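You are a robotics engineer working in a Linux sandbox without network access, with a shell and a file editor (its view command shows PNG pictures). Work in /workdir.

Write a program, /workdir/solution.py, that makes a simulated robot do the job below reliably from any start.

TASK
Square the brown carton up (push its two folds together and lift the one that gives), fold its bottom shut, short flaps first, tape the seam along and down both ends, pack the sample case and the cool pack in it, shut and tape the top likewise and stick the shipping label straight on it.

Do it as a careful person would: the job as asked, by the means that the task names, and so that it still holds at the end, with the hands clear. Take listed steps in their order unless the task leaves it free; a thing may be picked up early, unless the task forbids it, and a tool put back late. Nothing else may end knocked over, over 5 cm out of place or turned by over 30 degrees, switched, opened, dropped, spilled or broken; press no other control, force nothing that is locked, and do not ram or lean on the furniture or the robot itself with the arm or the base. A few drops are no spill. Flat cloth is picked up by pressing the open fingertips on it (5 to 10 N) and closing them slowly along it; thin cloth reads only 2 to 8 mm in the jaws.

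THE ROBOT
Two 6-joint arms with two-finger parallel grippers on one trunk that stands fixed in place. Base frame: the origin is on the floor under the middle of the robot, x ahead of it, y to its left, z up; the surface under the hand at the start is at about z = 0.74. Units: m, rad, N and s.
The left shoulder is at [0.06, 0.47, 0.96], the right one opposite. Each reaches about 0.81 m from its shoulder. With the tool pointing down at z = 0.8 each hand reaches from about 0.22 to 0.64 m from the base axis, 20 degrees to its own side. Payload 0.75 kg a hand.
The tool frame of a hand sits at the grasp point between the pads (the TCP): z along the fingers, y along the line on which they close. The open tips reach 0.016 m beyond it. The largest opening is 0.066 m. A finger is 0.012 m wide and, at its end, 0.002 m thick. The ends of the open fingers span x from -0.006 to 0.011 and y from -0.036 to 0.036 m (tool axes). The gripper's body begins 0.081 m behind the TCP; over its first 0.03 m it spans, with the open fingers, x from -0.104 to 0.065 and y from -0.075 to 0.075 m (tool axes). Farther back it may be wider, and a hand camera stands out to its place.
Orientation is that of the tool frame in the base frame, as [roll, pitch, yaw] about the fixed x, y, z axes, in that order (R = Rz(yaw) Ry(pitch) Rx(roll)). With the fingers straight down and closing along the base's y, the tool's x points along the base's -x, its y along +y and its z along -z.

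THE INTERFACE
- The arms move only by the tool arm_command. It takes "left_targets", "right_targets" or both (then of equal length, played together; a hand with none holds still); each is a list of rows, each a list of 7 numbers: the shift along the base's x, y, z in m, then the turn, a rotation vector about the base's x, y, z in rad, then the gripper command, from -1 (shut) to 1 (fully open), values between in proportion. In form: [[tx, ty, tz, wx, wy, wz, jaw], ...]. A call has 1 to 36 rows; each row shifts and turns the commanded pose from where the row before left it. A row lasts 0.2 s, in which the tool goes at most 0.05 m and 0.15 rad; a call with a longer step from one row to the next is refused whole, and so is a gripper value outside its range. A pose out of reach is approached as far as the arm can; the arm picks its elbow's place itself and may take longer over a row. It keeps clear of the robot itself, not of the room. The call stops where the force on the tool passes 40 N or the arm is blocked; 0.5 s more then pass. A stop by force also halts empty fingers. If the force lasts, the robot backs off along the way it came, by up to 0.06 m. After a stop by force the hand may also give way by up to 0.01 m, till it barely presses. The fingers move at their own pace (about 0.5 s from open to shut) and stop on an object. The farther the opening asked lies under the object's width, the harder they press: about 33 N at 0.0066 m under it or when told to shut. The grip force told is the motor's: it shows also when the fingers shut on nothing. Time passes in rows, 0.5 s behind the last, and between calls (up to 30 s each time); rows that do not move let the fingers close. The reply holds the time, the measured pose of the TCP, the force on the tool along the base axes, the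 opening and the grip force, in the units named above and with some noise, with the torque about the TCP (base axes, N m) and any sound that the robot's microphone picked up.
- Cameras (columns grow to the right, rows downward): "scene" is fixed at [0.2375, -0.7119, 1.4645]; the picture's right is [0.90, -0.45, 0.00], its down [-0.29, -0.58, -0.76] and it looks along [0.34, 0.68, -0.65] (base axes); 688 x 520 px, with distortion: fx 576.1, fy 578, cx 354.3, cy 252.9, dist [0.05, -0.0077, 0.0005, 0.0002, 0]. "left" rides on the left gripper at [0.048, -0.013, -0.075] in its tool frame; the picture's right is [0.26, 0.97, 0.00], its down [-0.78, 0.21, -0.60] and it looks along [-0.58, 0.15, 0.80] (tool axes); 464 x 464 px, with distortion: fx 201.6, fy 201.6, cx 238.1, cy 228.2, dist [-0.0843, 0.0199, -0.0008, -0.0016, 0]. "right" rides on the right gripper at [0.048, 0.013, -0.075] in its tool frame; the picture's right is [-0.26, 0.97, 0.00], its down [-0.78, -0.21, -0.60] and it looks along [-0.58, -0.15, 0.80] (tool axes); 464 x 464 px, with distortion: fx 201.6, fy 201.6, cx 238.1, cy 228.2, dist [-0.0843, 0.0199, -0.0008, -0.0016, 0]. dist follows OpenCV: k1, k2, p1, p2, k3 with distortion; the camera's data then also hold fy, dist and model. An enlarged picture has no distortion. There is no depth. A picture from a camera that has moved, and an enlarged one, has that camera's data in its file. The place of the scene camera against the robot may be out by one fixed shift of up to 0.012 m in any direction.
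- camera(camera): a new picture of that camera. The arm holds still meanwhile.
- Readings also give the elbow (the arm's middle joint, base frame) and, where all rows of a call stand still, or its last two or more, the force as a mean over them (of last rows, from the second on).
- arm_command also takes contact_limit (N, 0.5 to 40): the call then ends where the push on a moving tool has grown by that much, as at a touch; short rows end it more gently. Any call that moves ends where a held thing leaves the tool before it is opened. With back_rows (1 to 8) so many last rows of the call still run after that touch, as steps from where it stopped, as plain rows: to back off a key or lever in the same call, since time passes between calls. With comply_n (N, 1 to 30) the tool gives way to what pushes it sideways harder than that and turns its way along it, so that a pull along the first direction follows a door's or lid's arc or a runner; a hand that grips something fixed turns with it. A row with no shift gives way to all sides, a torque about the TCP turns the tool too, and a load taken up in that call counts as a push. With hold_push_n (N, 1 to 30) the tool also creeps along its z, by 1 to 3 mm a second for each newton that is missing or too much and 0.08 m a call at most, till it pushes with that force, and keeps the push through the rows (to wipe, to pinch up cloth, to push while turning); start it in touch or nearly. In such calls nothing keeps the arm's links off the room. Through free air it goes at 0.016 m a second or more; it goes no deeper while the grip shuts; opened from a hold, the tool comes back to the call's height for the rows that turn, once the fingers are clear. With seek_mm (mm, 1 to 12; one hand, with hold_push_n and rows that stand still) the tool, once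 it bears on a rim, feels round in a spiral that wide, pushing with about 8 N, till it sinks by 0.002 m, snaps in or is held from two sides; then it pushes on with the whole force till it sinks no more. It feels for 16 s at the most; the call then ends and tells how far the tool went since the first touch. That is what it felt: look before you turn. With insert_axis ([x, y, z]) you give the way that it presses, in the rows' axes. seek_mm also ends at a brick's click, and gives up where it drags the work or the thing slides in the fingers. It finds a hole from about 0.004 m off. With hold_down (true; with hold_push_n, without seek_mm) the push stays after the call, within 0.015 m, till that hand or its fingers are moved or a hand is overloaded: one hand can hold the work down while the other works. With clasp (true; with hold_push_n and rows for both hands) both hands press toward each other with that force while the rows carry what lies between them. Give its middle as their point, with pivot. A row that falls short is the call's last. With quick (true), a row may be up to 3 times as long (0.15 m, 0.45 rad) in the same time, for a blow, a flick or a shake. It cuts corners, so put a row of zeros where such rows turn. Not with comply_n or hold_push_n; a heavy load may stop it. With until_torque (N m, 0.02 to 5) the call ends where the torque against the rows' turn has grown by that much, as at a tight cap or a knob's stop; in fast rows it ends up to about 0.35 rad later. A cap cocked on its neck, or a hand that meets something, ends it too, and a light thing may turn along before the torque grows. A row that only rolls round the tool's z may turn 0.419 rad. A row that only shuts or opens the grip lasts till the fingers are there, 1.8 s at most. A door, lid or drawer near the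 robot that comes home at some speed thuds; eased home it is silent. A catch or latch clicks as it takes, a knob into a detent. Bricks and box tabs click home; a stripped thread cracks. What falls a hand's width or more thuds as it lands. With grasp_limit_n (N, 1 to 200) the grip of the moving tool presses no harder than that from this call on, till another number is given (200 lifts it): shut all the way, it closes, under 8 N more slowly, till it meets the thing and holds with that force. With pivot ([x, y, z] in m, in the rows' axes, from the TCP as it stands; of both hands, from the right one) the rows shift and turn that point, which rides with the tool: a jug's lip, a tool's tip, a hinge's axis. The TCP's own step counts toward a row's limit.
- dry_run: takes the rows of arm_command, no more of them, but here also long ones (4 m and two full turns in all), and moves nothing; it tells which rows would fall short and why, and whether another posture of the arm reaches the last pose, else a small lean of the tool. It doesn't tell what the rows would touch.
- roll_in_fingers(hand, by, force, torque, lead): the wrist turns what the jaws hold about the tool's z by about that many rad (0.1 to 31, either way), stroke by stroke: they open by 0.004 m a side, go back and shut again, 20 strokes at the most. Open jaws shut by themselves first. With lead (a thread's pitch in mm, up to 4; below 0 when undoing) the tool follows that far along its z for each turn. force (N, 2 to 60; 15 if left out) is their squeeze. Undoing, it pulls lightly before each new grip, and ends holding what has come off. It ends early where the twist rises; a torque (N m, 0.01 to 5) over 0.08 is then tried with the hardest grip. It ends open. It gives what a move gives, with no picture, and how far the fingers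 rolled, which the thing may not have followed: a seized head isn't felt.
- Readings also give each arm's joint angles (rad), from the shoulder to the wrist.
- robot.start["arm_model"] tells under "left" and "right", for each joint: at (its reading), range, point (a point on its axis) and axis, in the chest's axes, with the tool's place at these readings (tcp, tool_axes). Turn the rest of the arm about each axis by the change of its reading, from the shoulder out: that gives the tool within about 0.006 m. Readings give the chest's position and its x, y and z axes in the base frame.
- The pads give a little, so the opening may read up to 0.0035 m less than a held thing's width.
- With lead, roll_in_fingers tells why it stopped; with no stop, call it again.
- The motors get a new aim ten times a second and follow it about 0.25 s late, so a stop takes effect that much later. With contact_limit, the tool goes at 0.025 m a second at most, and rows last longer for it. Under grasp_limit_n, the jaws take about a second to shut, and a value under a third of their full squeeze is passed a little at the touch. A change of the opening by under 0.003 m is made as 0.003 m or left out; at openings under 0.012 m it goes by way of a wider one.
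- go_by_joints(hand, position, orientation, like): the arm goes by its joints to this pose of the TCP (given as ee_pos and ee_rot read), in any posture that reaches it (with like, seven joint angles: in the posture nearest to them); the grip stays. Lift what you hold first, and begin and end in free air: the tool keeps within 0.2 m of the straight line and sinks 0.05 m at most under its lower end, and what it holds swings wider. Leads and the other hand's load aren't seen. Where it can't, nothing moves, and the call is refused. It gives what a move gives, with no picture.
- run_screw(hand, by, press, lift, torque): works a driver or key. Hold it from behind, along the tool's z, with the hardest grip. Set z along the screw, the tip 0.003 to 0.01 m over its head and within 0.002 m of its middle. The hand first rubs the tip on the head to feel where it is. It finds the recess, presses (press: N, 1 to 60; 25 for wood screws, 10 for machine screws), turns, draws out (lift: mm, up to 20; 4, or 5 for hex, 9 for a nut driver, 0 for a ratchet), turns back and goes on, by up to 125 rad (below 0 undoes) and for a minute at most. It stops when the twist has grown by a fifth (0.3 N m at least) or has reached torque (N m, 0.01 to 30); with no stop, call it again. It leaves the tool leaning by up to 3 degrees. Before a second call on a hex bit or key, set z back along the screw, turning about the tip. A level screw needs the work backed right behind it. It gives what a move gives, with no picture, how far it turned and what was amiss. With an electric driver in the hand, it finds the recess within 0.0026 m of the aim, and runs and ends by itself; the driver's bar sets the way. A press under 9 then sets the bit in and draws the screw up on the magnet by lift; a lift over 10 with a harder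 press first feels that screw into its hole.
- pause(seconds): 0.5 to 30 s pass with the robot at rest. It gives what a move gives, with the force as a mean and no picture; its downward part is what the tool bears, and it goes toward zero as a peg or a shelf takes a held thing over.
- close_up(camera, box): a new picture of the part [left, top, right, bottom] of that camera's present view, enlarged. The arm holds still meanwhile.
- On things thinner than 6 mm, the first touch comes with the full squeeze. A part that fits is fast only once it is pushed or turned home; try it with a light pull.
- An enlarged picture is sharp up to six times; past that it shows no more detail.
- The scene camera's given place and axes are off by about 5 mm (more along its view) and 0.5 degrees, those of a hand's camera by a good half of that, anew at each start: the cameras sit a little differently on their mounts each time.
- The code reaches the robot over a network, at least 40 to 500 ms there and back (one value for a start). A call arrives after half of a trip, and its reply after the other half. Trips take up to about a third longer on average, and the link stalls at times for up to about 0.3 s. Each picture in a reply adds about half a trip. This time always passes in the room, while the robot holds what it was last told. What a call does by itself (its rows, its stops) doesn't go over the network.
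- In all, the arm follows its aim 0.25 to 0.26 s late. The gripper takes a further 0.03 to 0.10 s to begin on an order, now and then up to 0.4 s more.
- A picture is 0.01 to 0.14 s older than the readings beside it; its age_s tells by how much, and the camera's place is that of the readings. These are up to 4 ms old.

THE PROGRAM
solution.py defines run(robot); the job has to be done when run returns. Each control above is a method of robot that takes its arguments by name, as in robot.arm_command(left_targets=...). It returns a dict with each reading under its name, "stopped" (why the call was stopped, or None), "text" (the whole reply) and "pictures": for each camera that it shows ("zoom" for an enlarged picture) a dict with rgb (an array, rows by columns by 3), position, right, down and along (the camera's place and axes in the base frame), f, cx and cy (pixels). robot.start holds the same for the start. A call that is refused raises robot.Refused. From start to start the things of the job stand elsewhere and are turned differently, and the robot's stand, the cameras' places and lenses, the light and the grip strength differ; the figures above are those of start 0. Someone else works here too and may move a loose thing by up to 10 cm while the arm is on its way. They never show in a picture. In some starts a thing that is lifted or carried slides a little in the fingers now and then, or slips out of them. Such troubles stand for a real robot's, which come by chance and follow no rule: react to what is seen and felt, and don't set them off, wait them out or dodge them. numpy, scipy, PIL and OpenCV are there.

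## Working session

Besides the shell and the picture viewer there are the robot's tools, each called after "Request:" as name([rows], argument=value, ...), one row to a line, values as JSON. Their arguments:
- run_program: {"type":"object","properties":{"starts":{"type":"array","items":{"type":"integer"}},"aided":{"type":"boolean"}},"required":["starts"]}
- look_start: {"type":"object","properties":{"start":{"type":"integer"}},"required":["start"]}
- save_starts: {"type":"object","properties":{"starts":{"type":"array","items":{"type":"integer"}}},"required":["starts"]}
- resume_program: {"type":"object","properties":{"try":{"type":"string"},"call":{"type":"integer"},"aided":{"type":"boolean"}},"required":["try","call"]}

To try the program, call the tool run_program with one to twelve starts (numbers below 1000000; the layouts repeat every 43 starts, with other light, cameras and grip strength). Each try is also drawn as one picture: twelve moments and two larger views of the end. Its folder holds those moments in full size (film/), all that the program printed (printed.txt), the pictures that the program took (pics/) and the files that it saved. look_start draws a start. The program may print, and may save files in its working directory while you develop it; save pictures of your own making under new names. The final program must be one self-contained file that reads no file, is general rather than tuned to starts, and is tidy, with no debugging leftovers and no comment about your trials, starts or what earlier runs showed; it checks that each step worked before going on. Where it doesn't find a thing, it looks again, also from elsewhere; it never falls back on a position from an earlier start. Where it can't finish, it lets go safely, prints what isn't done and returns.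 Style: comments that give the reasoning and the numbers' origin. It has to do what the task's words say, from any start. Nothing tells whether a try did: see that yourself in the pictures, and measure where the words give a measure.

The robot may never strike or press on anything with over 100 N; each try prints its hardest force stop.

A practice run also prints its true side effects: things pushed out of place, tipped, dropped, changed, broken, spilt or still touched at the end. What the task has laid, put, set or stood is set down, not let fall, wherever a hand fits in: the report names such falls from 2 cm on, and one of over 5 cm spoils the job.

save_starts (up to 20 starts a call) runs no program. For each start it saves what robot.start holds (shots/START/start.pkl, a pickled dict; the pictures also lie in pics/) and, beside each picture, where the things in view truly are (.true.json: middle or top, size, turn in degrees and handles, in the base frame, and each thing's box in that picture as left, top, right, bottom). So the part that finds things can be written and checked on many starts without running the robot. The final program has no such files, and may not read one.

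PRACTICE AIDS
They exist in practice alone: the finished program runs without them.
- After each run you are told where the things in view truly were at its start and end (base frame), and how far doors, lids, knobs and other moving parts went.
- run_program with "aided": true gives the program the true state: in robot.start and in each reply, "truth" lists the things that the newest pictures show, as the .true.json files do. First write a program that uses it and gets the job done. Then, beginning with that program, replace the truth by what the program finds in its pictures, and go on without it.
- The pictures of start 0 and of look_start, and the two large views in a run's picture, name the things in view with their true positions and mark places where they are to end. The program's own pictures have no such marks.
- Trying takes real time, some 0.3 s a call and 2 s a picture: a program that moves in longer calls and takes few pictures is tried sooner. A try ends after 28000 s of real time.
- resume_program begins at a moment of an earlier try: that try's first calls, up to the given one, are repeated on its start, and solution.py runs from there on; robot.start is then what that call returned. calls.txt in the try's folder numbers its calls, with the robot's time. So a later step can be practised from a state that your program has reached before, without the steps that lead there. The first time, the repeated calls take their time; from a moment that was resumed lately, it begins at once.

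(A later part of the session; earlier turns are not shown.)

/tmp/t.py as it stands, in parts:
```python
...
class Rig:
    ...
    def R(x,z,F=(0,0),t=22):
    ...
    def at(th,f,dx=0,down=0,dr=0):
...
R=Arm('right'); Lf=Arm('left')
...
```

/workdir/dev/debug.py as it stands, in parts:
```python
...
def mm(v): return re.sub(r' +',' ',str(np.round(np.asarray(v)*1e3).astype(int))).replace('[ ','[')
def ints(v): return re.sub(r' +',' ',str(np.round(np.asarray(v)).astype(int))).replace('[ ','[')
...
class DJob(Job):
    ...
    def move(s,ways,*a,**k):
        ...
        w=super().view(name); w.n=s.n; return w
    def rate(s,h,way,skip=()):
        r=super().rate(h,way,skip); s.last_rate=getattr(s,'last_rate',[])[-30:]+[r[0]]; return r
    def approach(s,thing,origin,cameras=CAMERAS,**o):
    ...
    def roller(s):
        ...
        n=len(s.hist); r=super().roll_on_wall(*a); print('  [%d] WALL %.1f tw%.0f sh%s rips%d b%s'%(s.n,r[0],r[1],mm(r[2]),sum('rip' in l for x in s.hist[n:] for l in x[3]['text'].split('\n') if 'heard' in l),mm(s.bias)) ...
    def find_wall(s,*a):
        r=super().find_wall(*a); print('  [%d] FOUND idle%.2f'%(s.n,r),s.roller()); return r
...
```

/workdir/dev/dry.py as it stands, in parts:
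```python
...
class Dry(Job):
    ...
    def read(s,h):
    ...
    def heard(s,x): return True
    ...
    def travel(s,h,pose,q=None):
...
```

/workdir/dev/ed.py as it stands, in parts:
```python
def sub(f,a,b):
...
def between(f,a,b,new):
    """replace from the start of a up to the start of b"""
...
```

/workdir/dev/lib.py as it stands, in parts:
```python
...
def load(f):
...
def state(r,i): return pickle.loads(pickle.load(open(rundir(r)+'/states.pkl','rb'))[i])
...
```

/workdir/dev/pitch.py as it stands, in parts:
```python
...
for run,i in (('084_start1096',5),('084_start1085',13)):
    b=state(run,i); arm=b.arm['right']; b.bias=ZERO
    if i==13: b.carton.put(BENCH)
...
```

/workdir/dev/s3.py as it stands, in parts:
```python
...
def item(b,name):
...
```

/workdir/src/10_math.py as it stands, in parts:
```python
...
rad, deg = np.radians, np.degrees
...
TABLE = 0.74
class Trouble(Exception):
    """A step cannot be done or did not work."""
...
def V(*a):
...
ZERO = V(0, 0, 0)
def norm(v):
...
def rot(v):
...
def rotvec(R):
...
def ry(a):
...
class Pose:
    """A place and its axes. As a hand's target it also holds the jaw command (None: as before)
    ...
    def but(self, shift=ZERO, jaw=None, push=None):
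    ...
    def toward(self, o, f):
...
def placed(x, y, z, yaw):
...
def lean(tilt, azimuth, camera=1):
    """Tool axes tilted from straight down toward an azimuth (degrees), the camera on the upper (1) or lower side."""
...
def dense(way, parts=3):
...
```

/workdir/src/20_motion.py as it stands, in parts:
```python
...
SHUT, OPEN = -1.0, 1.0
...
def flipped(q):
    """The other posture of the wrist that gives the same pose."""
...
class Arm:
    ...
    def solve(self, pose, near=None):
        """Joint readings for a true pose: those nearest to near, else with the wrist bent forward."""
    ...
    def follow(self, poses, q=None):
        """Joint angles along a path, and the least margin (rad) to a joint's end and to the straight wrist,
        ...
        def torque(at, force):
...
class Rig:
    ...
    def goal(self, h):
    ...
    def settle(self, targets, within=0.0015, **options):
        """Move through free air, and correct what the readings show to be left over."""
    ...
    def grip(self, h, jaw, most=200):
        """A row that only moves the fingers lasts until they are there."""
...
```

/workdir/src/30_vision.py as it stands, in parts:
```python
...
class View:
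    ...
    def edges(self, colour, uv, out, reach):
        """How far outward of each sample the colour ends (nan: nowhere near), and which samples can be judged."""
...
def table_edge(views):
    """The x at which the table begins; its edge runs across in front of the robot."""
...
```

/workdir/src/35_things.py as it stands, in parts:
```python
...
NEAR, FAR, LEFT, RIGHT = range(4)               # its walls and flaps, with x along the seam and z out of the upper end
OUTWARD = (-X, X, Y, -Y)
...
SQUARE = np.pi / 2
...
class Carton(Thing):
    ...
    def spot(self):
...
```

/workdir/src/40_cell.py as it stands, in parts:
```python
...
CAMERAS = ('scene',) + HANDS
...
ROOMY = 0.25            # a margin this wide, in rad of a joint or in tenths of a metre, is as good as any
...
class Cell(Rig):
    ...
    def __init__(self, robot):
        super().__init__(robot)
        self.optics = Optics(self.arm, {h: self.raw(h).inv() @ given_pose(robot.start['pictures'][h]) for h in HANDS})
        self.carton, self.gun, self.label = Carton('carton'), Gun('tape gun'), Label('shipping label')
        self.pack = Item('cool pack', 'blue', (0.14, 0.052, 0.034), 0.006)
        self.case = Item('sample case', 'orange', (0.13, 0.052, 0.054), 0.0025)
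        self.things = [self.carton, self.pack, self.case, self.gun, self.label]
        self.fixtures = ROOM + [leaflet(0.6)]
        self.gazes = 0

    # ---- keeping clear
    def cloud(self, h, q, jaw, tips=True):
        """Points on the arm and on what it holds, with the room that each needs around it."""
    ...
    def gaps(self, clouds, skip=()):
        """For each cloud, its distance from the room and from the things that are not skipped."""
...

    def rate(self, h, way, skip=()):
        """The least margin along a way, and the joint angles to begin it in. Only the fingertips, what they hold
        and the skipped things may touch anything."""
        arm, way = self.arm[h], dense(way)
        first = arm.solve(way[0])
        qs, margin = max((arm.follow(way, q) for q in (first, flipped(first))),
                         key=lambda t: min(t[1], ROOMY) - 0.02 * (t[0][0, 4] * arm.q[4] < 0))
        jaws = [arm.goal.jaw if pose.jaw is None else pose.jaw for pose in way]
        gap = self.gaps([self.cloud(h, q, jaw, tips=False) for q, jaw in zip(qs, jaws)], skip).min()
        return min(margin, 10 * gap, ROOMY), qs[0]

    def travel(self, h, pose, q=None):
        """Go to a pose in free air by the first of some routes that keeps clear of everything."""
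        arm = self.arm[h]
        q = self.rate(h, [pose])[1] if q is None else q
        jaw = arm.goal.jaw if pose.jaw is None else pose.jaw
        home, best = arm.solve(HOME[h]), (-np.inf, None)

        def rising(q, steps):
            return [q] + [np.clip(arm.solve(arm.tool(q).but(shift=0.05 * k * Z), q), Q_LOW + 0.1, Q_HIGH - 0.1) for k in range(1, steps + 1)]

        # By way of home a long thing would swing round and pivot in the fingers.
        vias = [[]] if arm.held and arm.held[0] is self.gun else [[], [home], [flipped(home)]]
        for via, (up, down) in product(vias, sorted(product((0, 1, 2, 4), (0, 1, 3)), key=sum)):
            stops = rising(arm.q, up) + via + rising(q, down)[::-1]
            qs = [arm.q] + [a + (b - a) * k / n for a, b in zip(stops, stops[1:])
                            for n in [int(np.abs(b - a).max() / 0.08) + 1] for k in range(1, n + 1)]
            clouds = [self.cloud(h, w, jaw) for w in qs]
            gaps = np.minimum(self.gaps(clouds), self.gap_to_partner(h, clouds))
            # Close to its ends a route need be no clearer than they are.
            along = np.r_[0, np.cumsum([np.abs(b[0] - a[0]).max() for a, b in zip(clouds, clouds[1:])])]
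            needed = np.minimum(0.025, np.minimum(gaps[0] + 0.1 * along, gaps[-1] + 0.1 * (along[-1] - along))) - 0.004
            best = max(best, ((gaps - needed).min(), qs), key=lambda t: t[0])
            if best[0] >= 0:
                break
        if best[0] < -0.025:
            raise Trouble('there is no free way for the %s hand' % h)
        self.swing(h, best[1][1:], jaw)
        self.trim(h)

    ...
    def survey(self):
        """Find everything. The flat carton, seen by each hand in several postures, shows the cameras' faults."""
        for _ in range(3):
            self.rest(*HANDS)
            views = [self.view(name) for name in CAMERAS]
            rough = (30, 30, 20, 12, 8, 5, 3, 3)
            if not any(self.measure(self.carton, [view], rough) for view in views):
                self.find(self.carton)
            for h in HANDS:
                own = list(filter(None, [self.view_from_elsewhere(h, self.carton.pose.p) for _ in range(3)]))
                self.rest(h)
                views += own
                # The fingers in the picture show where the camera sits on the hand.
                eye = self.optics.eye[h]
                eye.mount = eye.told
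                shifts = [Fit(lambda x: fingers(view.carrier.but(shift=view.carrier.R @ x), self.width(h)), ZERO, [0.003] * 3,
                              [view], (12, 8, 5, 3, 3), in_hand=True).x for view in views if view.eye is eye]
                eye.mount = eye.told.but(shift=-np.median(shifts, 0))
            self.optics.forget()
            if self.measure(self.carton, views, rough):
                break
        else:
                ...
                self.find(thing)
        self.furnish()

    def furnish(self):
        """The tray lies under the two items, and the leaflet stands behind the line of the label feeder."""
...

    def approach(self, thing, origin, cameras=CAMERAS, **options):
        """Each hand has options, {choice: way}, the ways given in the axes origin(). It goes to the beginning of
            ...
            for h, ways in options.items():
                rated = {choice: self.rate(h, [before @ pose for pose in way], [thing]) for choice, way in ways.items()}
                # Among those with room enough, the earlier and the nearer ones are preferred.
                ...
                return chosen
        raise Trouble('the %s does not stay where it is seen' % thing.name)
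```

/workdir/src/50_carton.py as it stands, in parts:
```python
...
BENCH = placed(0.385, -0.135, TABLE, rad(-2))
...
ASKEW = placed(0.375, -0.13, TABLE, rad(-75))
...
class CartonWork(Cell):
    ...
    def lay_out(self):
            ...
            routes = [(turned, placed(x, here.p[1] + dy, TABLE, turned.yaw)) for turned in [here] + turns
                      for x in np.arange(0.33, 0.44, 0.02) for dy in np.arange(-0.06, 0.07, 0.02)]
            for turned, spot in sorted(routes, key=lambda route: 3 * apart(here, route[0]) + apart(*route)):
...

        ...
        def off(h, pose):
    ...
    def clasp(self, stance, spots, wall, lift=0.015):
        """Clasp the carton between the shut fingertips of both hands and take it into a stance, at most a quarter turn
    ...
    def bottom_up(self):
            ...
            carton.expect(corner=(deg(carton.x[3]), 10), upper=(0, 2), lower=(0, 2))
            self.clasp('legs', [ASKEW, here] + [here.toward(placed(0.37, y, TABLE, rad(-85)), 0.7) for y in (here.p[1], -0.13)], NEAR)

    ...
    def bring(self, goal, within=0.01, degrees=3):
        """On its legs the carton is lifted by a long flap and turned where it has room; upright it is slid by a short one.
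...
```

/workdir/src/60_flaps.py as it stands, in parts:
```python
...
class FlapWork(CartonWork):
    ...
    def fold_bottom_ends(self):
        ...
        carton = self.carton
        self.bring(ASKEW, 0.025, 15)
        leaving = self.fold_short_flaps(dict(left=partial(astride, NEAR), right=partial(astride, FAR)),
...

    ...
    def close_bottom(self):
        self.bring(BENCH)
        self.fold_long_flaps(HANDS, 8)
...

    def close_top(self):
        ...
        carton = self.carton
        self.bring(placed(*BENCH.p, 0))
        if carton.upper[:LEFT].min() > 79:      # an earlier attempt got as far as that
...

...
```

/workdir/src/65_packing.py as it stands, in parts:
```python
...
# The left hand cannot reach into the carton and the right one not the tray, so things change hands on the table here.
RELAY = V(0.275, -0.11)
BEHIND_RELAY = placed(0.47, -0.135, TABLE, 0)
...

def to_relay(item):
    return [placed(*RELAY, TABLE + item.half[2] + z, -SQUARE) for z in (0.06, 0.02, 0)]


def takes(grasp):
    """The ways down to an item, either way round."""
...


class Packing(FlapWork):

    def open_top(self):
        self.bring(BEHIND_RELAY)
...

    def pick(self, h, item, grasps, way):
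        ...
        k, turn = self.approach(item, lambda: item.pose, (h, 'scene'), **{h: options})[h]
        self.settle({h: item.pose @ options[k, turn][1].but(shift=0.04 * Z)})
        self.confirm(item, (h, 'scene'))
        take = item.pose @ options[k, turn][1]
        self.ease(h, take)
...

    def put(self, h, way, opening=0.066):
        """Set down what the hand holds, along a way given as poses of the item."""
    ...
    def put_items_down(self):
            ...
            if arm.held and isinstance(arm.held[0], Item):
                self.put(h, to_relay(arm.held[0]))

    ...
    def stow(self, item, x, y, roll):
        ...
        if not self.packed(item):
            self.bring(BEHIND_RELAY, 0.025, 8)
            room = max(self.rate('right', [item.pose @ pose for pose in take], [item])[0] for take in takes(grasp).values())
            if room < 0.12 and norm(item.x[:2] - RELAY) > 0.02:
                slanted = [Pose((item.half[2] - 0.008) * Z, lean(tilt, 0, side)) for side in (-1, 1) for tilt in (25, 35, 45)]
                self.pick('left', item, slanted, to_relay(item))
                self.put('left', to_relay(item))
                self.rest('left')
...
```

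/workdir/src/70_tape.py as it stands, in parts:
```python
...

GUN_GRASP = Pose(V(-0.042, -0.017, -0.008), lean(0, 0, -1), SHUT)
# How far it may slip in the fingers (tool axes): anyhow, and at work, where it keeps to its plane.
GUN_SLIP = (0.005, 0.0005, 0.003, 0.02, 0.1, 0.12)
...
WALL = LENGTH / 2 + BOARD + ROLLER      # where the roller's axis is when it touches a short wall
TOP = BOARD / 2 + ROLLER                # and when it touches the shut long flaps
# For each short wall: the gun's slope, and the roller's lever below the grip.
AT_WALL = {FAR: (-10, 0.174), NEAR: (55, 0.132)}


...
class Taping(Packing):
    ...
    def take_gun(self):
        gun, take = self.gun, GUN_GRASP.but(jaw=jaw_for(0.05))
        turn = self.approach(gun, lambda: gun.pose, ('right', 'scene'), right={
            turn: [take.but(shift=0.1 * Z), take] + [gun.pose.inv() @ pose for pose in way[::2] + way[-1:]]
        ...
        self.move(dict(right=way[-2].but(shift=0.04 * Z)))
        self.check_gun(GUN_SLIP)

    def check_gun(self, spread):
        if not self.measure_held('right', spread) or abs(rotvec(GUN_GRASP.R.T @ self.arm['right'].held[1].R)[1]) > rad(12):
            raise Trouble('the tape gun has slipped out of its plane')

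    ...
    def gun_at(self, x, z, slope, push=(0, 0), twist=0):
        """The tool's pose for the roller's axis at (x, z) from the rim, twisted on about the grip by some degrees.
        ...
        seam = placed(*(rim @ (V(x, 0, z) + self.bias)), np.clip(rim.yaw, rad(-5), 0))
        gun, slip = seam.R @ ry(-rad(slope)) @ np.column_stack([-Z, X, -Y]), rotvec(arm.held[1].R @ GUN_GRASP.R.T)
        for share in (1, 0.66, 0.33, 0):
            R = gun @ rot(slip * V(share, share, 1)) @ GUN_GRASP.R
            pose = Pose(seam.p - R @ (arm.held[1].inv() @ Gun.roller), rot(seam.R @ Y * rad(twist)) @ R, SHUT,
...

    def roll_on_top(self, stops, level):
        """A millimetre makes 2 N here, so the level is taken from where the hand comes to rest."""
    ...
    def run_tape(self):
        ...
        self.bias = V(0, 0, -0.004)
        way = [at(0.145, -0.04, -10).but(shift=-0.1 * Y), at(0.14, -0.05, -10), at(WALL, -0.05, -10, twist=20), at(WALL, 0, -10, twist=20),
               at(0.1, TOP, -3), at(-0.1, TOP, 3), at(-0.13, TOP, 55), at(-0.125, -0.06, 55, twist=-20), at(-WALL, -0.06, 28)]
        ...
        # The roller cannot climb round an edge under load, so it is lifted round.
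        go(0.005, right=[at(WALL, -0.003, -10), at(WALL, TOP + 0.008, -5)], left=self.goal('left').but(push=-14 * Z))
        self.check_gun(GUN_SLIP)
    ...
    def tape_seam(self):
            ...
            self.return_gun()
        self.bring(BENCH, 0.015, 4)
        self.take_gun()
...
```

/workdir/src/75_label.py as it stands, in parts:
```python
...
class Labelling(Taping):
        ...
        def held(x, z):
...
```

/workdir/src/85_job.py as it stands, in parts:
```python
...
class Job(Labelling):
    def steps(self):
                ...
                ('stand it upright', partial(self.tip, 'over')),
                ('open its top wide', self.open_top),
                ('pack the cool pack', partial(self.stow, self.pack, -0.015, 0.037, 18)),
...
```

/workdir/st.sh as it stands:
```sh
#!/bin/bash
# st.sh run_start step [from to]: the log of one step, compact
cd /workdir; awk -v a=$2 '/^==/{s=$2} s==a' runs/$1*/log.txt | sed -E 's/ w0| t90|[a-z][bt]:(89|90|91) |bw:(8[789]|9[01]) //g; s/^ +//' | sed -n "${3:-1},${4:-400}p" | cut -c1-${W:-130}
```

```bash
cd /workdir; sed -n '40,80p' dev/lib.py | cut -c1-220; cat dev/dry.py | cut -c1-220
```

```text
            cv2.circle(im,tuple((((p+.5)*k-.5)*8).astype(int).tolist()),9,(0,255,0) if abs(o)<2.5 else (255,0,255) if jj else (80,80,255),-1,cv2.LINE_AA,3)
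    if crop and len(uv):
        c=(uv.min(0)+uv.max(0))/2*k; h=(uv.max(0)-uv.min(0)).max()*k*.6+8; im=cv2.getRectSubPix(im,(int(2*h),int(2*h)),tuple(map(float,c)))
    return im
def sheet(ims,cols=4,w=400,labels=None):
    T=[]
    for i,im in enumerate(ims):
        f=w/max(im.shape[:2]); t=np.zeros((w,w,3),np.uint8); r=cv2.resize(im,None,fx=f,fy=f,interpolation=cv2.INTER_AREA)[:w,:w]; t[:r.shape[0],:r.shape[1]]=r
        if labels: cv2.putText(t,str(labels[i]),(3,14),0,.5,(255,255,0),1,cv2.LINE_AA)
        T.append(t)
    while len(T)%cols: T.append(T[0]*0)
    Image.fromarray(np.vstack([np.hstack(T[i:i+cols]) for i in range(0,len(T),cols)])).save('/workdir/pics/s.png')
PAL=dict(dim=(70,70,70),black=(0,0,0),card=(190,140,70),roll=(255,255,0),orange=(255,100,0),red=(200,0,0),blue=(0,100,255),white=(255,255,255))
def classes(view):
    im=np.full(view.rgb.shape,160,np.uint8)
    for k,c in PAL.items(): im[view.masks[k]>0]=c
    return im
def calibrated(s,pin=True):
    O,W=run_views(f'069_start{s}'); t=W[-1].T['brown carton']; g=V(*t['centre'][:2],rad(t['yaw']),rad(2))
    for h in HANDS:
        o=np.median([Fit(lambda v:fingers(w.carrier@Pose(v,np.eye(3)),.066),ZERO,[.003]*3,[w],(12,8,5,3,3),True).x for w in W if w.eye.name==h],0); O.eye[h].mount=O.eye[h].told.but(shift=-o)
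    O.learn(Fit(tube,g,[1e-3,1e-3,.005,1e-4],W[:1]+W[3:],(30,30,20,12,8,5,3,3)))
    for w in W: w.place()
    return O,W
def crop(w,p,half,im=None):
    uv,d=w.project(np.asarray(p)[None]); h=half*w.f[0]/d[0]
    return cv2.resize(cv2.getRectSubPix((w.rgb*175).clip(0,255).astype(np.uint8) if im is None else im,(int(2*h),int(2*h)),tuple(map(float,uv[0]))),(400,400),interpolation=cv2.INTER_CUBIC)
import types
def register():
    m=sys.modules.setdefault('sol',types.ModuleType('sol'))
    for k,v in list(globals().items()):
        if isinstance(v,type): setattr(m,k,v)
register()
def rundir(r): return glob.glob('/workdir/runs/'+r+'*')[0]
def looks(r): return [pickle.loads(l) for l in pickle.load(open(rundir(r)+'/looks.pkl','rb'))]
def hist(r): return pickle.load(open(rundir(r)+'/hist.pkl','rb'))
def state(r,i): return pickle.loads(pickle.load(open(rundir(r)+'/states.pkl','rb'))[i])
def pic_file(r,n):
    """file of the picture taken by call n"""
    F=[f for f in sorted(glob.glob(rundir(r)+'/pics/*.png'),key=lambda f:int(f.split('/')[-1].split('_')[0])) if '/000_' not in f]
    N=[m for m,name,k,_ in hist(r) if name in('camera','close_up')]
"""planning check without physics: python3 dev/dry.py [layouts]"""
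exec(open('/workdir/dev/lib.py').read())
import traceback,os
KNOWN={4:{'brown carton':dict(centre=[.477,-.159],yaw=-106),'red tape gun':dict(centre=[.538,-.477],yaw=-17)},10:{'brown carton':dict(centre=[.45,-.08],yaw=-100)},13:{'red tape gun':dict(centre=[.439,-.53],yaw=-22)},17:{
try: KNOWN.update(pickle.load(open('/workdir/dev/known.pkl','rb')))
except FileNotFoundError: pass
class Robot:
    class Refused(Exception): pass
    def __init__(s,st): s.start=st
class Dry(Job):
    def __init__(s,n):
        super().__init__(Robot(shot(n))); T={**truth(n),**KNOWN.get(n,{})}; c=T['brown carton']; s.notes=[]; s.calls=0; s.flips=0
        T.setdefault('red tape gun',dict(centre=[c['centre'][0]+.04,c['centre'][1]-.372],yaw=0))
        for th,k in ((s.carton,'brown carton'),(s.gun,'red tape gun'),(s.label,'shipping label'),(s.case,'sample case'),(s.pack,'cool pack')):
            th.x[:3]=*T[k]['centre'][:2],rad(T[k]['yaw']+90*(th is s.label)); th.seen=True
    def call(s,name,**k): s.calls+=1; s.flips+=name=='go_by_joints'; return dict(stopped=None,text='')
    def joints(s,h): return s.arm[h].q if s.arm[h].q is not None else super().joints(h)
    def read(s,h):
        T=s.arm[h].tool(s.arm[h].q); f=sys._getframe(2)
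        if h=='right' and f.f_code.co_name=='meet_fold' and f.f_locals.get('x',1)<-.004: return T.but(shift=s.carton.spot.R@X*.006)
        return T
    def width(s,h): return .022 if getattr(s,'last',None) is s.gun else .051
    def heard(s,x): return True
    def twist(s,h):
        x=(s.carton.rim.inv()@(s.goal(h)@s.arm[h].point))[0]-s.bias[0]
        return 0 if abs(x)>WALL else -np.sign(x)*(1 if s.goal(h).push.any() else .2)
    def check_grip(s,*a): pass
    def view(s,name): s.calls+=1; return s
    def measure(s,*a,**k): return True
    def measure_held(s,*a,**k): return True
    def taped(s,*a,**k): return True
    def survey(s):
        s.rest(*HANDS); s.furnish()
    def travel(s,h,pose,q=None):
        if q is not None and getattr(s,'rated',.25)<.1 and sys._getframe(1).f_code.co_name!='approach': s.notes.append('(%d)'%(100*s.rated))
        super().travel(h,pose,q)
    def rate(s,*a):
        r=super().rate(*a); s.rated=r[0]; return r
    def swing(s,h,qs,jaw):
        a=s.arm[h]
        if a.held and a.held[0] is s.gun:
            t=max(abs(np.cross(a.tool(q).R@a.load[1],Z)@a.tool(q).R[:,1]) for q in qs)
            if t>.032: s.notes.append('TQ%d'%(1e3*t))
        return super().swing(h,qs,jaw)
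    def drag(s,spot,x): s.notes.append('drag%s%d'%((1e3*(spot.p-s.carton.spot.p)[:2]).round(),deg(spot.yaw-s.carton.spot.yaw))); super().drag(spot,x)
    def move(s,ways,**k):
        super().move(ways,**k); g=s.gap_to_partner('left',[s.cloud('left',s.arm['left'].q,s.goal('left').jaw)])[0]
        s.near=min(getattr(s,'near',1),g)
    def feel(s,poses,*a): s.move(poses); return {h:0. for h in poses}
    def approach(s,thing,origin,cameras=CAMERAS,**o):
        s.last=thing
        try: c=super().approach(thing,origin,cameras,**o)
        except Trouble:
            s.notes.append('!'+' '.join('%.2f'%max(s.rate(h,[origin()@p for p in w],[thing])[0] for w in o[h].values()) for h in o)); raise
        m=[100*s.rate(h,[origin()@p for p in o[h][k]],[thing])[0] for h,k in c.items()]
        if min(m)<7.5: s.notes.append('/'.join('%d'%x for x in m))
        return c
def dry(n):
    b=Dry(n); t0=time.time()
    for what,step,*a in b.steps()[:int(os.environ.get('N',99))]:
        k=len(b.notes)
        try: b.near=1; step(*a); b.notes+=['arms%d'%(1e3*b.near)]*int(b.near<.012); b.notes+=['<'+what[:8]+'>']*(len(b.notes)>k)
        except Trouble as e: b.notes.append('TROUBLE %s: %s'%(what,e)); break
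    return '%d: '%n+' '.join(b.notes) if b.notes else ''
if __name__=='__main__':
    from multiprocessing import Pool
    with Pool(2) as P:
        for l in P.imap(dry,[int(a) for a in sys.argv[1:]] or range(43)): l and print(l,flush=True)
def explain(b,h,way,skip=()):
    m,q=Job.rate(b,h,way,skip); arm=b.arm[h]; print('rate %.2f'%m)
    for p in way:
        q=arm.solve(p,q); P,r=b.cloud(h,q,-1 if p.jaw is None else p.jaw,False); names=['table','trunk','foot','foot','foot','foot','back','tray'][:len(b.fixtures)]; boxes=list(b.fixtures)
        for t in b.things:
            for x in t.bounds(): boxes.append(x); names.append(t.name)
        g=[]
        for K,half in boxes:
            d=np.abs((P-K.p)@K.R)-half; d=np.linalg.norm(np.maximum(d,0),axis=1)+np.minimum(d.max(1),0)-r; g.append((d.min(),d.argmin()))
        print(np.round(p.p,3),np.round(q,2),[(names[k],int(1e3*g[k][0]),int(g[k][1])) for k in np.argsort([x[0] for x in g])[:2]])
def upto(n,i):
    b=Dry(n)
    for what,step,*a in b.steps()[:i]: step(*a)
    return b
```

```bash
cd /workdir; cat >> dev/lib.py <<'EOF'
def job(r,i):
    b=Job.__new__(Job); b.__dict__.update(state(r,i)); return b
EOF
sed -i 's/b=state(run,i)/b=job(run,i)/' dev/pitch.py; python3 dev/pitch.py
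```

```text
-12 0.48/50/514 0.63/29/476 0.66/80/471 0.86/80/289 0.43/89/181 0.41/44/192 0.64/28/250 [ 0.7   0.04  2.46  2.13  1.39 -0.29]
-6 0.47/54/513 0.64/36/484 0.63/93/470 0.88/94/287 0.42/103/172 0.37/51/180 0.61/33/238 [ 0.73 -0.04  2.49  2.17  1.25 -0.27]
0 0.45/59/513 0.57/44/492 0.60/101/470 0.90/102/285 0.29/111/167 0.29/58/172 0.59/39/227 [ 0.77 -0.12  2.51  2.21  1.08 -0.24]
8 0.40/69/514 0.46/57/504 0.53/114/471 0.79/114/285 -0.07/123/166 -0.02/67/168 0.58/48/216 [ 0.85 -0.22  2.52  2.28  0.85 -0.22]
16 0.34/81/515 0.33/73/517 0.46/129/472 0.72/129/288 0.35/138/171 0.17/75/173 0.45/61/210 [ 0.94 -0.29  2.51  2.36  0.6  -0.23]
24 0.26/96/518 0.18/90/530 0.36/145/476 0.70/145/293 0.39/154/183 0.40/86/184 0.20/75/209 [ 1.04 -0.34  2.47  2.52  0.35 -0.33]
-12 0.36/47/515 0.48/27/475 0.61/80/472 0.75/80/283 0.34/42/170 0.38/16/179 0.58/28/241 [ 0.64  0.29  2.52  2.19  1.54 -0.52]
-6 0.41/51/514 0.50/34/483 0.65/93/471 0.76/94/281 0.31/49/161 0.34/17/168 0.54/33/228 [ 0.67  0.21  2.56  2.26  1.42 -0.5 ]
0 0.45/56/514 0.51/42/491 0.68/101/471 0.78/102/280 0.15/59/156 0.18/19/160 0.50/39/218 [ 0.72  0.12  2.6   2.35  1.28 -0.48]
8 0.48/65/515 0.52/55/504 0.67/114/472 0.82/114/281 -0.14/74/155 -0.13/20/156 0.47/48/207 [ 0.79  0.01  2.63  2.47  1.07 -0.46]
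16 0.45/78/517 0.45/70/517 0.61/129/474 0.75/129/284 0.32/91/161 0.25/22/162 0.44/61/200 [ 0.88 -0.09  2.64  2.61  0.84 -0.48]
24 0.39/93/521 0.33/87/532 0.54/145/478 0.67/145/289 0.41/110/174 0.36/23/175 0.24/76/200 [ 0.99 -0.17  2.62  2.81  0.61 -0.58]
```

```bash
cd /workdir; grep -h "refused" runs/08*/log.txt runs/07*/log.txt | cut -c1-400; grep -c go_by runs/084_*/calls.txt; python3 -c "
import pickle; print(pickle.load(open('dev/edges.pkl','rb')))" | cut -c1-900
```

```text
Could not stick the label on: go_by_joints was refused: it found no way there; nothing moved.
Could not pack the sample case: go_by_joints was refused: it found no way there; nothing moved.
Could not pack the sample case: go_by_joints was refused: it found no way there; nothing moved.
Could not pack the sample case: go_by_joints was refused: it found no way there; nothing moved.
Could not pack the sample case: go_by_joints was refused: it found no way there; nothing moved.
runs/084_start1079/calls.txt:6
runs/084_start1085/calls.txt:2
runs/084_start1088/calls.txt:8
runs/084_start1089/calls.txt:8
runs/084_start1095/calls.txt:2
runs/084_start1096/calls.txt:2
runs/084_start1104/calls.txt:4
runs/084_start1109/calls.txt:8
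{0: np.float64(0.2500000000000001), 1: np.float64(0.24200000000000008), 2: np.float64(0.30200000000000016), 3: np.float64(0.24400000000000008), 4: np.float64(0.29200000000000015), 5: np.float64(0.19600000000000004), 6: np.float64(0.24800000000000008), 7: np.float64(0.2580000000000001), 8: np.float64(0.30200000000000016), 9: np.float64(0.24800000000000008), 10: np.float64(0.2520000000000001), 11: np.float64(0.24400000000000008), 12: np.float64(0.2500000000000001), 13: np.float64(0.24800000000000008), 14: np.float64(0.20200000000000004), 15: np.float64(0.23200000000000007), 16: np.float64(0.2500000000000001), 17: np.float64(0.24800000000000008), 18: np.float64(0.23800000000000007), 19: np.float64(0.19600000000000004), 20: np.float64(0.19000000000000003), 21: np.float64(0.20600000000000004), 22: np.float64(0.19200000000000003), 23: np.float64(0.29800000000000015), 24: np.float64(0.200000000
```

```bash
cd /workdir; ./st.sh 084_start1085 15 | head -30 | cut -c1-170; cat dev/pp.py | head -20
```

```text
== 15 stick the label on (call 706, t 1091, real 1151)
[710] saw shipping label sl 0.91/135 [630 171] -17 e[0 4 0] 0.4
approach {'l': ((16, -60), 24)}
[714] saw shipping label sl 0.89/114 [629 171] -17 e[-1 4 0] 0.5
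[724] saw carton slr 0.98/165 [384 -143] -4 [93 90 90 90 90] e[0 0 0] 0.2 | 
Could not stick the label on: go_by_joints was refused: it found no way there; nothing moved.
RETRY 725 [0.09 0.19 0.25 0.25]
[725]  |l[515 139 809] e[0 -1 2] F[4 -3 -3] |r[309 -354 1042] e[0 1 3] F[2 0 0] w66 C[382 -218 792] y176 
[737] saw carton slrlr 0.87/360 [385 -143] -4 [93 90 90 90 90] e[1 0 0] 0.2 | 
[737] saw carton slrlr 0.87/358 [385 -143] -4 [93 90 91 94 85] e[1 0 0] 0.2 | 
[737] saw carton slrlr 0.87/360 [385 -143] -4 [93 90 90 94 85] e[2 0 0] 0.2 | 
[737] saw carton slrlr 0.86/352 [385 -143] -4 [93 90 91 83 85] e[2 0 0] 0.3 | 
MOVED shipping label [-30 100]
[740] MISSED shipping label sl 0.07/8 
[744] MISSED shipping label ls 0.14/12 0.05/5 0.11/11 0.08/8 
[744] MISSED shipping label l 0.08/3 0.19/10 0.20/10 0.09/5 
[748] MISSED shipping label ls 0.09/8 0.18/29 0.17/28 0.12/19 
[748] MISSED shipping label l 0.02/1 0.24/26 0.22/22 0.11/11 
[755] MISSED shipping label lrs 0.08/8 
[755] MISSED shipping label l 0.00/0 
[755] MISSED shipping label r 0.00/0 
[762] MISSED shipping label lrs 0.08/8 0.29/2 0.00/0 0.00/0 
[762] MISSED shipping label l 0.00/0 
[762] MISSED shipping label r 0.00/0 0.50/4 0.50/2 0.45/5 
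[769] MISSED shipping label lrs 0.06/8 
[769] MISSED shipping label l 0.00/0 
[769] MISSED shipping label r 0.00/0 
[773] MISSED shipping label ls 0.09/8 0.16/29 0.16/21 0.16/21 
[773] MISSED shipping label l 0.08/3 0.24/25 0.27/25 0.16/18 
[777] MISSED shipping label rs 0.10/8 
"""pp.py RUN cols width n n n : sheet of the pictures taken by these calls (or the next one after)"""
exec(open('/workdir/dev/lib.py').read())
r=sys.argv[1]; N=[(m,k['camera']) for m,name,k,_ in hist(r) if name in('camera','close_up')]; ns=[]
for a in sys.argv[4:]:
    ns.append(next(m for m,c in N if m>=int(a.rstrip('slr')) and (a[-1].isdigit() or c[0]==a[-1])))
sheet([np.array(Image.open(pic_file(r,n)).convert('RGB')) for n in ns],int(sys.argv[2]),int(sys.argv[3]),ns)
```

```bash
cd /workdir; python3 dev/pp.py 084_start1085 3 460 713s 713l 719s 719l 722l 726s
```

```text
(no output)
```

View /workdir/pics/s.png

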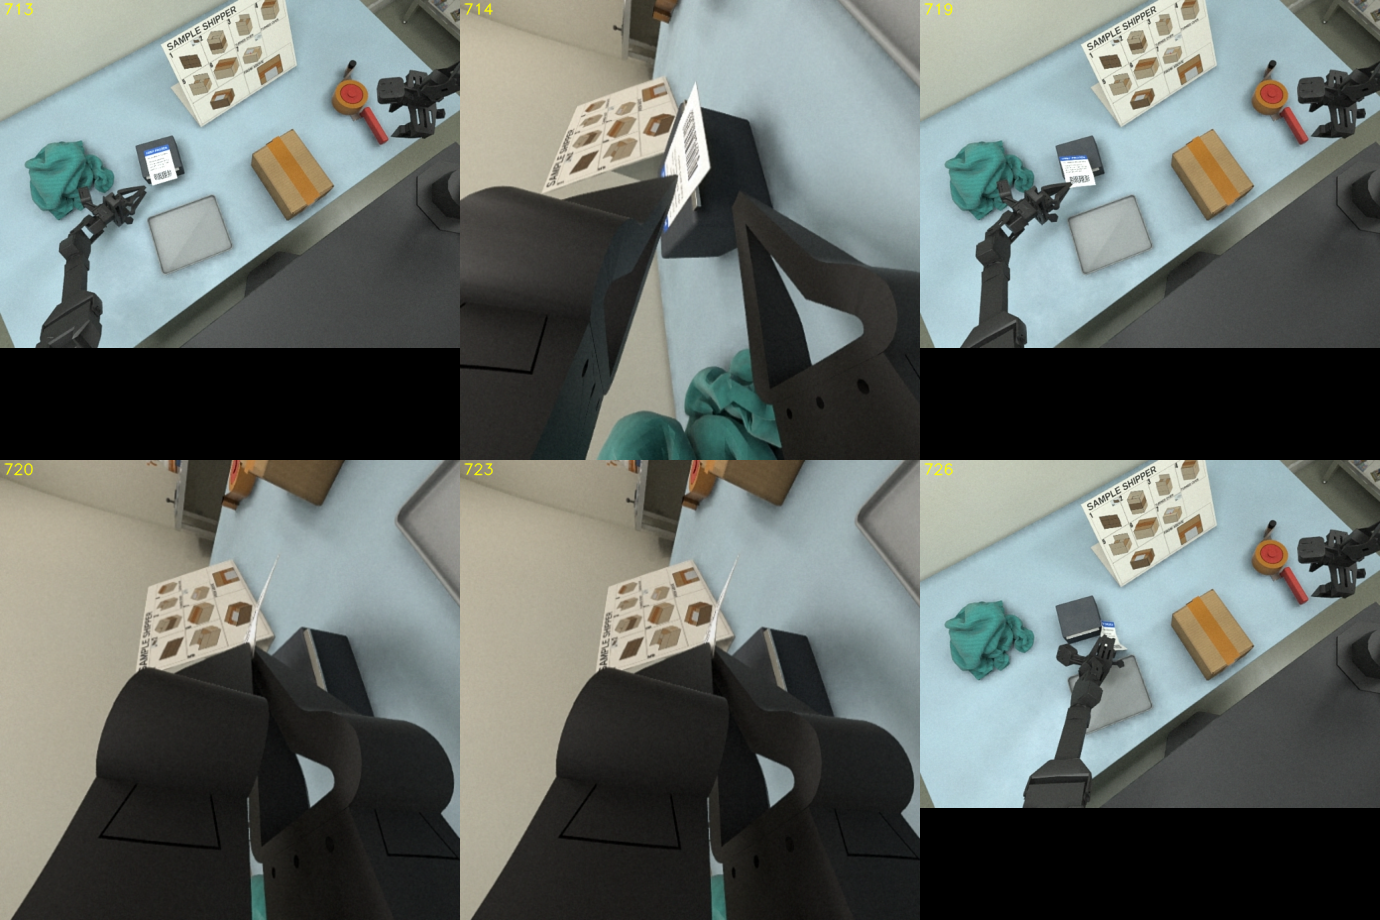

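```bash
cd /workdir; cat dev/ed.py; cat > /tmp/e1.py <<'EOF'
exec(open('/workdir/dev/ed.py').read())
# ---- gun
sub('70','''GUN_GRASP = Pose(V(-0.042, -0.017, -0.008), lean(0, 0, -1), SHUT)
''','''# Whenever it slips, its weight swings it the same way out of its plane, so it is taken askew the other way.
GUN_PLANE = lean(0, 0, -1)
GUN_GRASP = Pose(V(-0.042, -0.017, -0.008), GUN_PLANE @ ry(rad(9)), SHUT)
''')
sub('70','''# For each short wall: the gun's slope, and the roller's lever below the grip.
AT_WALL = {FAR: (-10, 0.174), NEAR: (55, 0.132)}
''','''# The gun's slope at each short wall. With less, the shoulder cannot lift it at the far one, and the blade scrapes the near one.
SLOPE = {FAR: 0, NEAR: 55}
''')
sub('70',"turn = self.approach(gun, lambda: gun.pose, ('right', 'scene'), right={","turn = self.approach(gun, lambda: gun.pose, ('right', 'scene'), bend=1, right={")
sub('70',"abs(rotvec(GUN_GRASP.R.T @ self.arm['right'].held[1].R)[1]) > rad(12)","abs(rotvec(GUN_PLANE.T @ self.arm['right'].held[1].R)[1]) > rad(16)")
sub('70',"rotvec(arm.held[1].R @ GUN_GRASP.R.T)","rotvec(arm.held[1].R @ GUN_PLANE.T)")
sub('70',"R = gun @ rot(slip * V(share, share, 1)) @ GUN_GRASP.R","R = gun @ rot(slip * V(share, share, 1)) @ GUN_PLANE")
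between('70','    def find_wall(','    def roll_on_top(','''    def wall_force(self, wall, idle):
        """How hard the roller presses on a short wall, from the wrist's torque and the roller's lever below the grip."""
        arm = self.arm['right']
        return OUTWARD[wall][0] * (idle - self.twist('right')) / -(self.gun_at(0, 0, SLOPE[wall]).R @ arm.point)[2]

    def find_wall(self, wall, z):
        """Bring the roller up to a short wall until it presses with 1 N, and reckon from there. Tells the idle torque."""
        end, arm = OUTWARD[wall][0], self.arm['right']
        self.settle(dict(right=self.gun_at(end * (WALL + 0.014), z, SLOPE[wall])), step=0.008)
        idle = self.twist('right')
        for gap in np.arange(0.011, -0.018, -0.003):
            pose = self.gun_at(end * (WALL + gap), z, SLOPE[wall])
            self.move(dict(right=pose))
            force = self.wall_force(wall, idle)
            if force > 1:
                # The pads give by 2 mm a newton.
                lag = self.read('right') @ arm.point - pose @ arm.point
                self.bias = self.bias + X * (end * (gap + 0.002 * force) + lag[0])
                return idle
        raise Trouble('the roller does not meet the carton')

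    def roll_on_wall(self, wall, heights):
        """Press the roller on a short wall and roll through the heights. The tape takes from 4 N on, and the handle
        gives in the fingers by up to 25 degrees, so the hand twists on until the roller presses with 5 N. The soft arm
        is kept in its place meanwhile, and with it the roller. Tells the least force, and the last twist and shift."""
        end, idle, twist, shift, forces, paying_out = OUTWARD[wall][0], self.find_wall(wall, heights[0]), 0, ZERO, [], False
        for z in heights:
            for push in [5] * 2 if forces else [2, 4] + [5] * 10:
                pose = self.gun_at(end * WALL, z, SLOPE[wall], (-end * push, 0), end * twist)
                self.move(dict(right=pose.but(shift=shift)), step=0.005, turn=0.06)
                shift = np.clip(shift + 0.7 * (pose.p - self.read('right').p), -0.012, 0.012)
                force, paying_out = self.wall_force(wall, idle), paying_out or self.heard('rip')
                if force > 4.9 or twist >= 28:
                    break
                if force < 1.5 and twist > 7:
                    raise Trouble('the roller has come off the wall')
                twist += 1.5 if push < 5 or forces else 3
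            forces.append(force)
        if not paying_out:
            raise Trouble('no tape is heard coming off the roll')
        return min(forces), end * twist, shift

''')
between('70',"        way = [at(0.145, -0.04, -10)","        self.check_gun(GUN_SLIP)\n        far,",'''        way = [at(0.145, -0.04, 0).but(shift=-0.1 * Y), at(0.14, -0.05, 0), at(WALL, -0.05, 0, twist=20), at(WALL, 0, 0, twist=20),
               at(0.1, TOP, 0), at(-0.1, TOP, 3), at(-0.13, TOP, 55), at(-0.125, -0.06, 55, twist=-20), at(-WALL, -0.06, 28)]
        self.travel('right', way[0], self.rate('right', way, [carton])[1])
        self.settle(dict(right=at(0.142, -0.055, 0)), step=0.015)
''')
sub('70',"right=[at(WALL, -0.003, -10), at(WALL, TOP + 0.008, -5)]","right=[at(WALL, -0.003, 0), at(WALL, TOP + 0.008, 0)]")
sub('70',"self.bring(BENCH, 0.015, 4)","self.bring(self.on_table(BENCH), 0.018, 6)")
# ---- wrist posture
between('40','    def rate(self','    def travel(','''    def rate(self, h, way, skip=(), bend=None):
        """The least margin along a way, and the joint angles to begin it in. Only the fingertips, what they hold
        and the skipped things may touch anything. bend, 1 or -1, is the way the wrist has to be bent; it is not
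        flipped while the hand holds something."""
        arm, way = self.arm[h], dense(way)
        first, bend = arm.solve(way[0]), np.sign(arm.q[4]) if arm.held else bend
        qs, margin = max((arm.follow(way, q) for q in (first, flipped(first)) if bend in (None, np.sign(q[4]))),
                         key=lambda t: min(t[1], ROOMY) - 0.02 * (t[0][0, 4] * arm.q[4] < 0))
        jaws = [arm.goal.jaw if pose.jaw is None else pose.jaw for pose in way]
        gap = self.gaps([self.cloud(h, q, jaw, tips=False) for q, jaw in zip(qs, jaws)], skip).min()
        return min(margin, 10 * gap, ROOMY), qs[0]

''')
sub('40','''        vias = [[]] if arm.held and arm.held[0] is self.gun else [[], [home], [flipped(home)]]
''','''        vias = [[]] + [[via] for via in (home, flipped(home)) if not arm.held or arm.held[0] is not self.gun and via[4] * q[4] > 0]
''')
sub('40','''            needed = np.minimum(0.025, np.minimum(gaps[0]''','''            # Where the wrist flips, the robot picks its own way.
            needed = np.where(np.abs(np.array(qs)[:, 4]) < 0.25, 0.05, 0.025)
            needed = np.minimum(needed, np.minimum(gaps[0]''')
sub('40',"def approach(self, thing, origin, cameras=CAMERAS, **options):","def approach(self, thing, origin, cameras=CAMERAS, bend=None, **options):")
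sub('40',"self.rate(h, [before @ pose for pose in way], [thing]) for choice","self.rate(h, [before @ pose for pose in way], [thing], bend) for choice")
sub('40','''        raise Trouble('the %s does not stay where it is seen' % thing.name)
''','''        raise Trouble('the %s does not stay where it is seen' % thing.name)

    def fetch(self, h, thing, options):
        """Approach a thing that is to be carried off. Each choice has a way at the thing, in its axes, and a way
        where it is to go; the wrist has to be bent alike for both."""
        room = {(bend, choice): min(self.rate(h, [thing.pose @ pose for pose in here], [thing], bend)[0],
                                    self.rate(h, there, [thing, self.carton], bend)[0], 0.12)
                for bend in np.sign(self.arm[h].q[4]) * V(1, -1) for choice, (here, there) in options.items()}
        bend, best = max(room, key=room.get)
        if room[bend, best] < -0.04:
            raise Trouble('the %s hand has no room to bring the %s' % (h, thing.name))
        return self.approach(thing, lambda: thing.pose, (h, 'scene'), bend, **{h: {
            choice: here for choice, (here, _) in options.items() if room[bend, choice] > room[bend, best] - 0.02}})[h]
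''')
# ---- table edge
sub('40',"        self.gazes = 0\n","        self.edge, self.gazes = 0.2, 0\n")
sub('40',"        self.furnish()\n\n","        self.edge = table_edge(views)\n        self.furnish()\n\n")
sub('40',"    def approach(self,",'''    def on_table(self, spot, inside=0.095):
        """A spot, moved away from the robot if that is needed to have it so far inside the table's edge."""
        return spot.but(shift=max(0, self.edge + inside - spot.p[0]) * X)

    def approach(self,''')
sub('50',"for x in np.arange(0.33, 0.44, 0.02)","for x in np.arange(max(0.33, self.edge + 0.05), 0.44, 0.02)")
sub('50',"self.clasp('legs', [ASKEW, here] + [here.toward(placed(0.37, y, TABLE, rad(-85)), 0.7) for y in (here.p[1], -0.13)], NEAR)",
 "spots = [ASKEW, here] + [here.toward(placed(0.37, y, TABLE, rad(-85)), 0.7) for y in (here.p[1], -0.13)]\n            self.clasp('legs', [self.on_table(spot) for spot in spots], NEAR)")
sub('60',"self.bring(ASKEW, 0.025, 15)","self.bring(self.on_table(ASKEW), 0.025, 15)")
sub('60',"self.bring(BENCH)","self.bring(self.on_table(BENCH))")
sub('60',"self.bring(placed(*BENCH.p, 0))","self.bring(self.on_table(placed(*BENCH.p, 0)))")
between('65','RELAY = V(','FLOOR =','''RELAY = placed(0.275, -0.11, TABLE, -SQUARE)
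BEHIND_RELAY = placed(0.47, -0.135, TABLE, 0)
''')
between('65','def to_relay(','def takes(','')
between('65','    def open_top(','        self.settle({h: item.pose @ options','''    def to_relay(self, item):
        return [self.on_table(RELAY, 0.025).but(shift=(item.half[2] + z) * Z) for z in (0.06, 0.02, 0)]

    def pick(self, h, item, grasps, way):
        """Take an item by one of the grasps that can then take it along the way."""
        options = {(k, turn): (take, [pose @ grasp for pose in way]) for k, grasp in enumerate(grasps) for turn, take in takes(grasp).items()}
        k, turn = self.fetch(h, item, options)
        take = takes(grasps[k])[turn][1]
''')
sub('65',"self.settle({h: item.pose @ options[k, turn][1].but(shift=0.04 * Z)})","self.settle({h: item.pose @ take.but(shift=0.04 * Z)})")
sub('65',"take = item.pose @ options[k, turn][1]","take = item.pose @ take")
sub('65',"self.put(h, to_relay(arm.held[0]))","self.put(h, self.to_relay(arm.held[0]))")
sub('65',"self.bring(BEHIND_RELAY, 0.025, 8)","self.bring(self.on_table(BEHIND_RELAY, 0.22), 0.015, 8)")
sub('65',"norm(item.x[:2] - RELAY) > 0.02","norm(item.pose.p - self.to_relay(item)[-1].p) > 0.02")
sub('65',"slanted, to_relay(item))","slanted, self.to_relay(item))")
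sub('65',"self.put('left', to_relay(item))","self.put('left', self.to_relay(item))")
sub('85',"('open its top wide', self.open_top)","('open its top wide', self.splay)")
EOF
python3 /tmp/e1.py; grep -n "def between" -A8 dev/ed.py | head -3
sed -i 's/def approach(s,thing,origin,cameras=CAMERAS,\*\*o):/def approach(s,thing,origin,cameras=CAMERAS,bend=None,**o):/; s/super().approach(thing,origin,cameras,\*\*o)/super().approach(thing,origin,cameras,bend,**o)/; s/\[thing\])\[0\]/[thing],bend)[0]/g; s/def rate(s,h,way,skip=()):/def rate(s,h,way,skip=(),bend=None):/; s/super().rate(h,way,skip)/super().rate(h,way,skip,bend)/' dev/debug.py dev/dry.py
sed -i 's/        s.rest(\*HANDS); s.furnish()/        s.rest(*HANDS); s.edge=EDGES[s.layout]; s.furnish()/; s/s.notes=\[\]; s.calls=0/s.layout=n; s.notes=[]; s.calls=0/; s/^class Robot:/EDGES=pickle.load(open("\/workdir\/dev\/edges.pkl","rb"))\nclass Robot:/' dev/dry.py; grep -c . dev/dry.py
```

```text
def sub(f,a,b):
    import glob; f=glob.glob('/workdir/src/%s*'%f)[0] if '/' not in f else '/workdir/'+f
    s=open(f).read(); assert s.count(a)==1,(f,a[:60],s.count(a)); open(f,'w').write(s.replace(a,b))
def between(f,a,b,new):
    """replace from the start of a up to the start of b"""
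    import glob; f=glob.glob('/workdir/src/%s*'%f)[0] if '/' not in f else '/workdir/'+f
    s=open(f).read(); assert s.count(a)==1,(f,a[:60],s.count(a)); i=s.index(a); j=s.index(b,i+1) if b else len(s); open(f,'w').write(s[:i]+new+s[j:])
4:def between(f,a,b,new):
5-    """replace from the start of a up to the start of b"""
6-    import glob; f=glob.glob('/workdir/src/%s*'%f)[0] if '/' not in f else '/workdir/'+f
83
```

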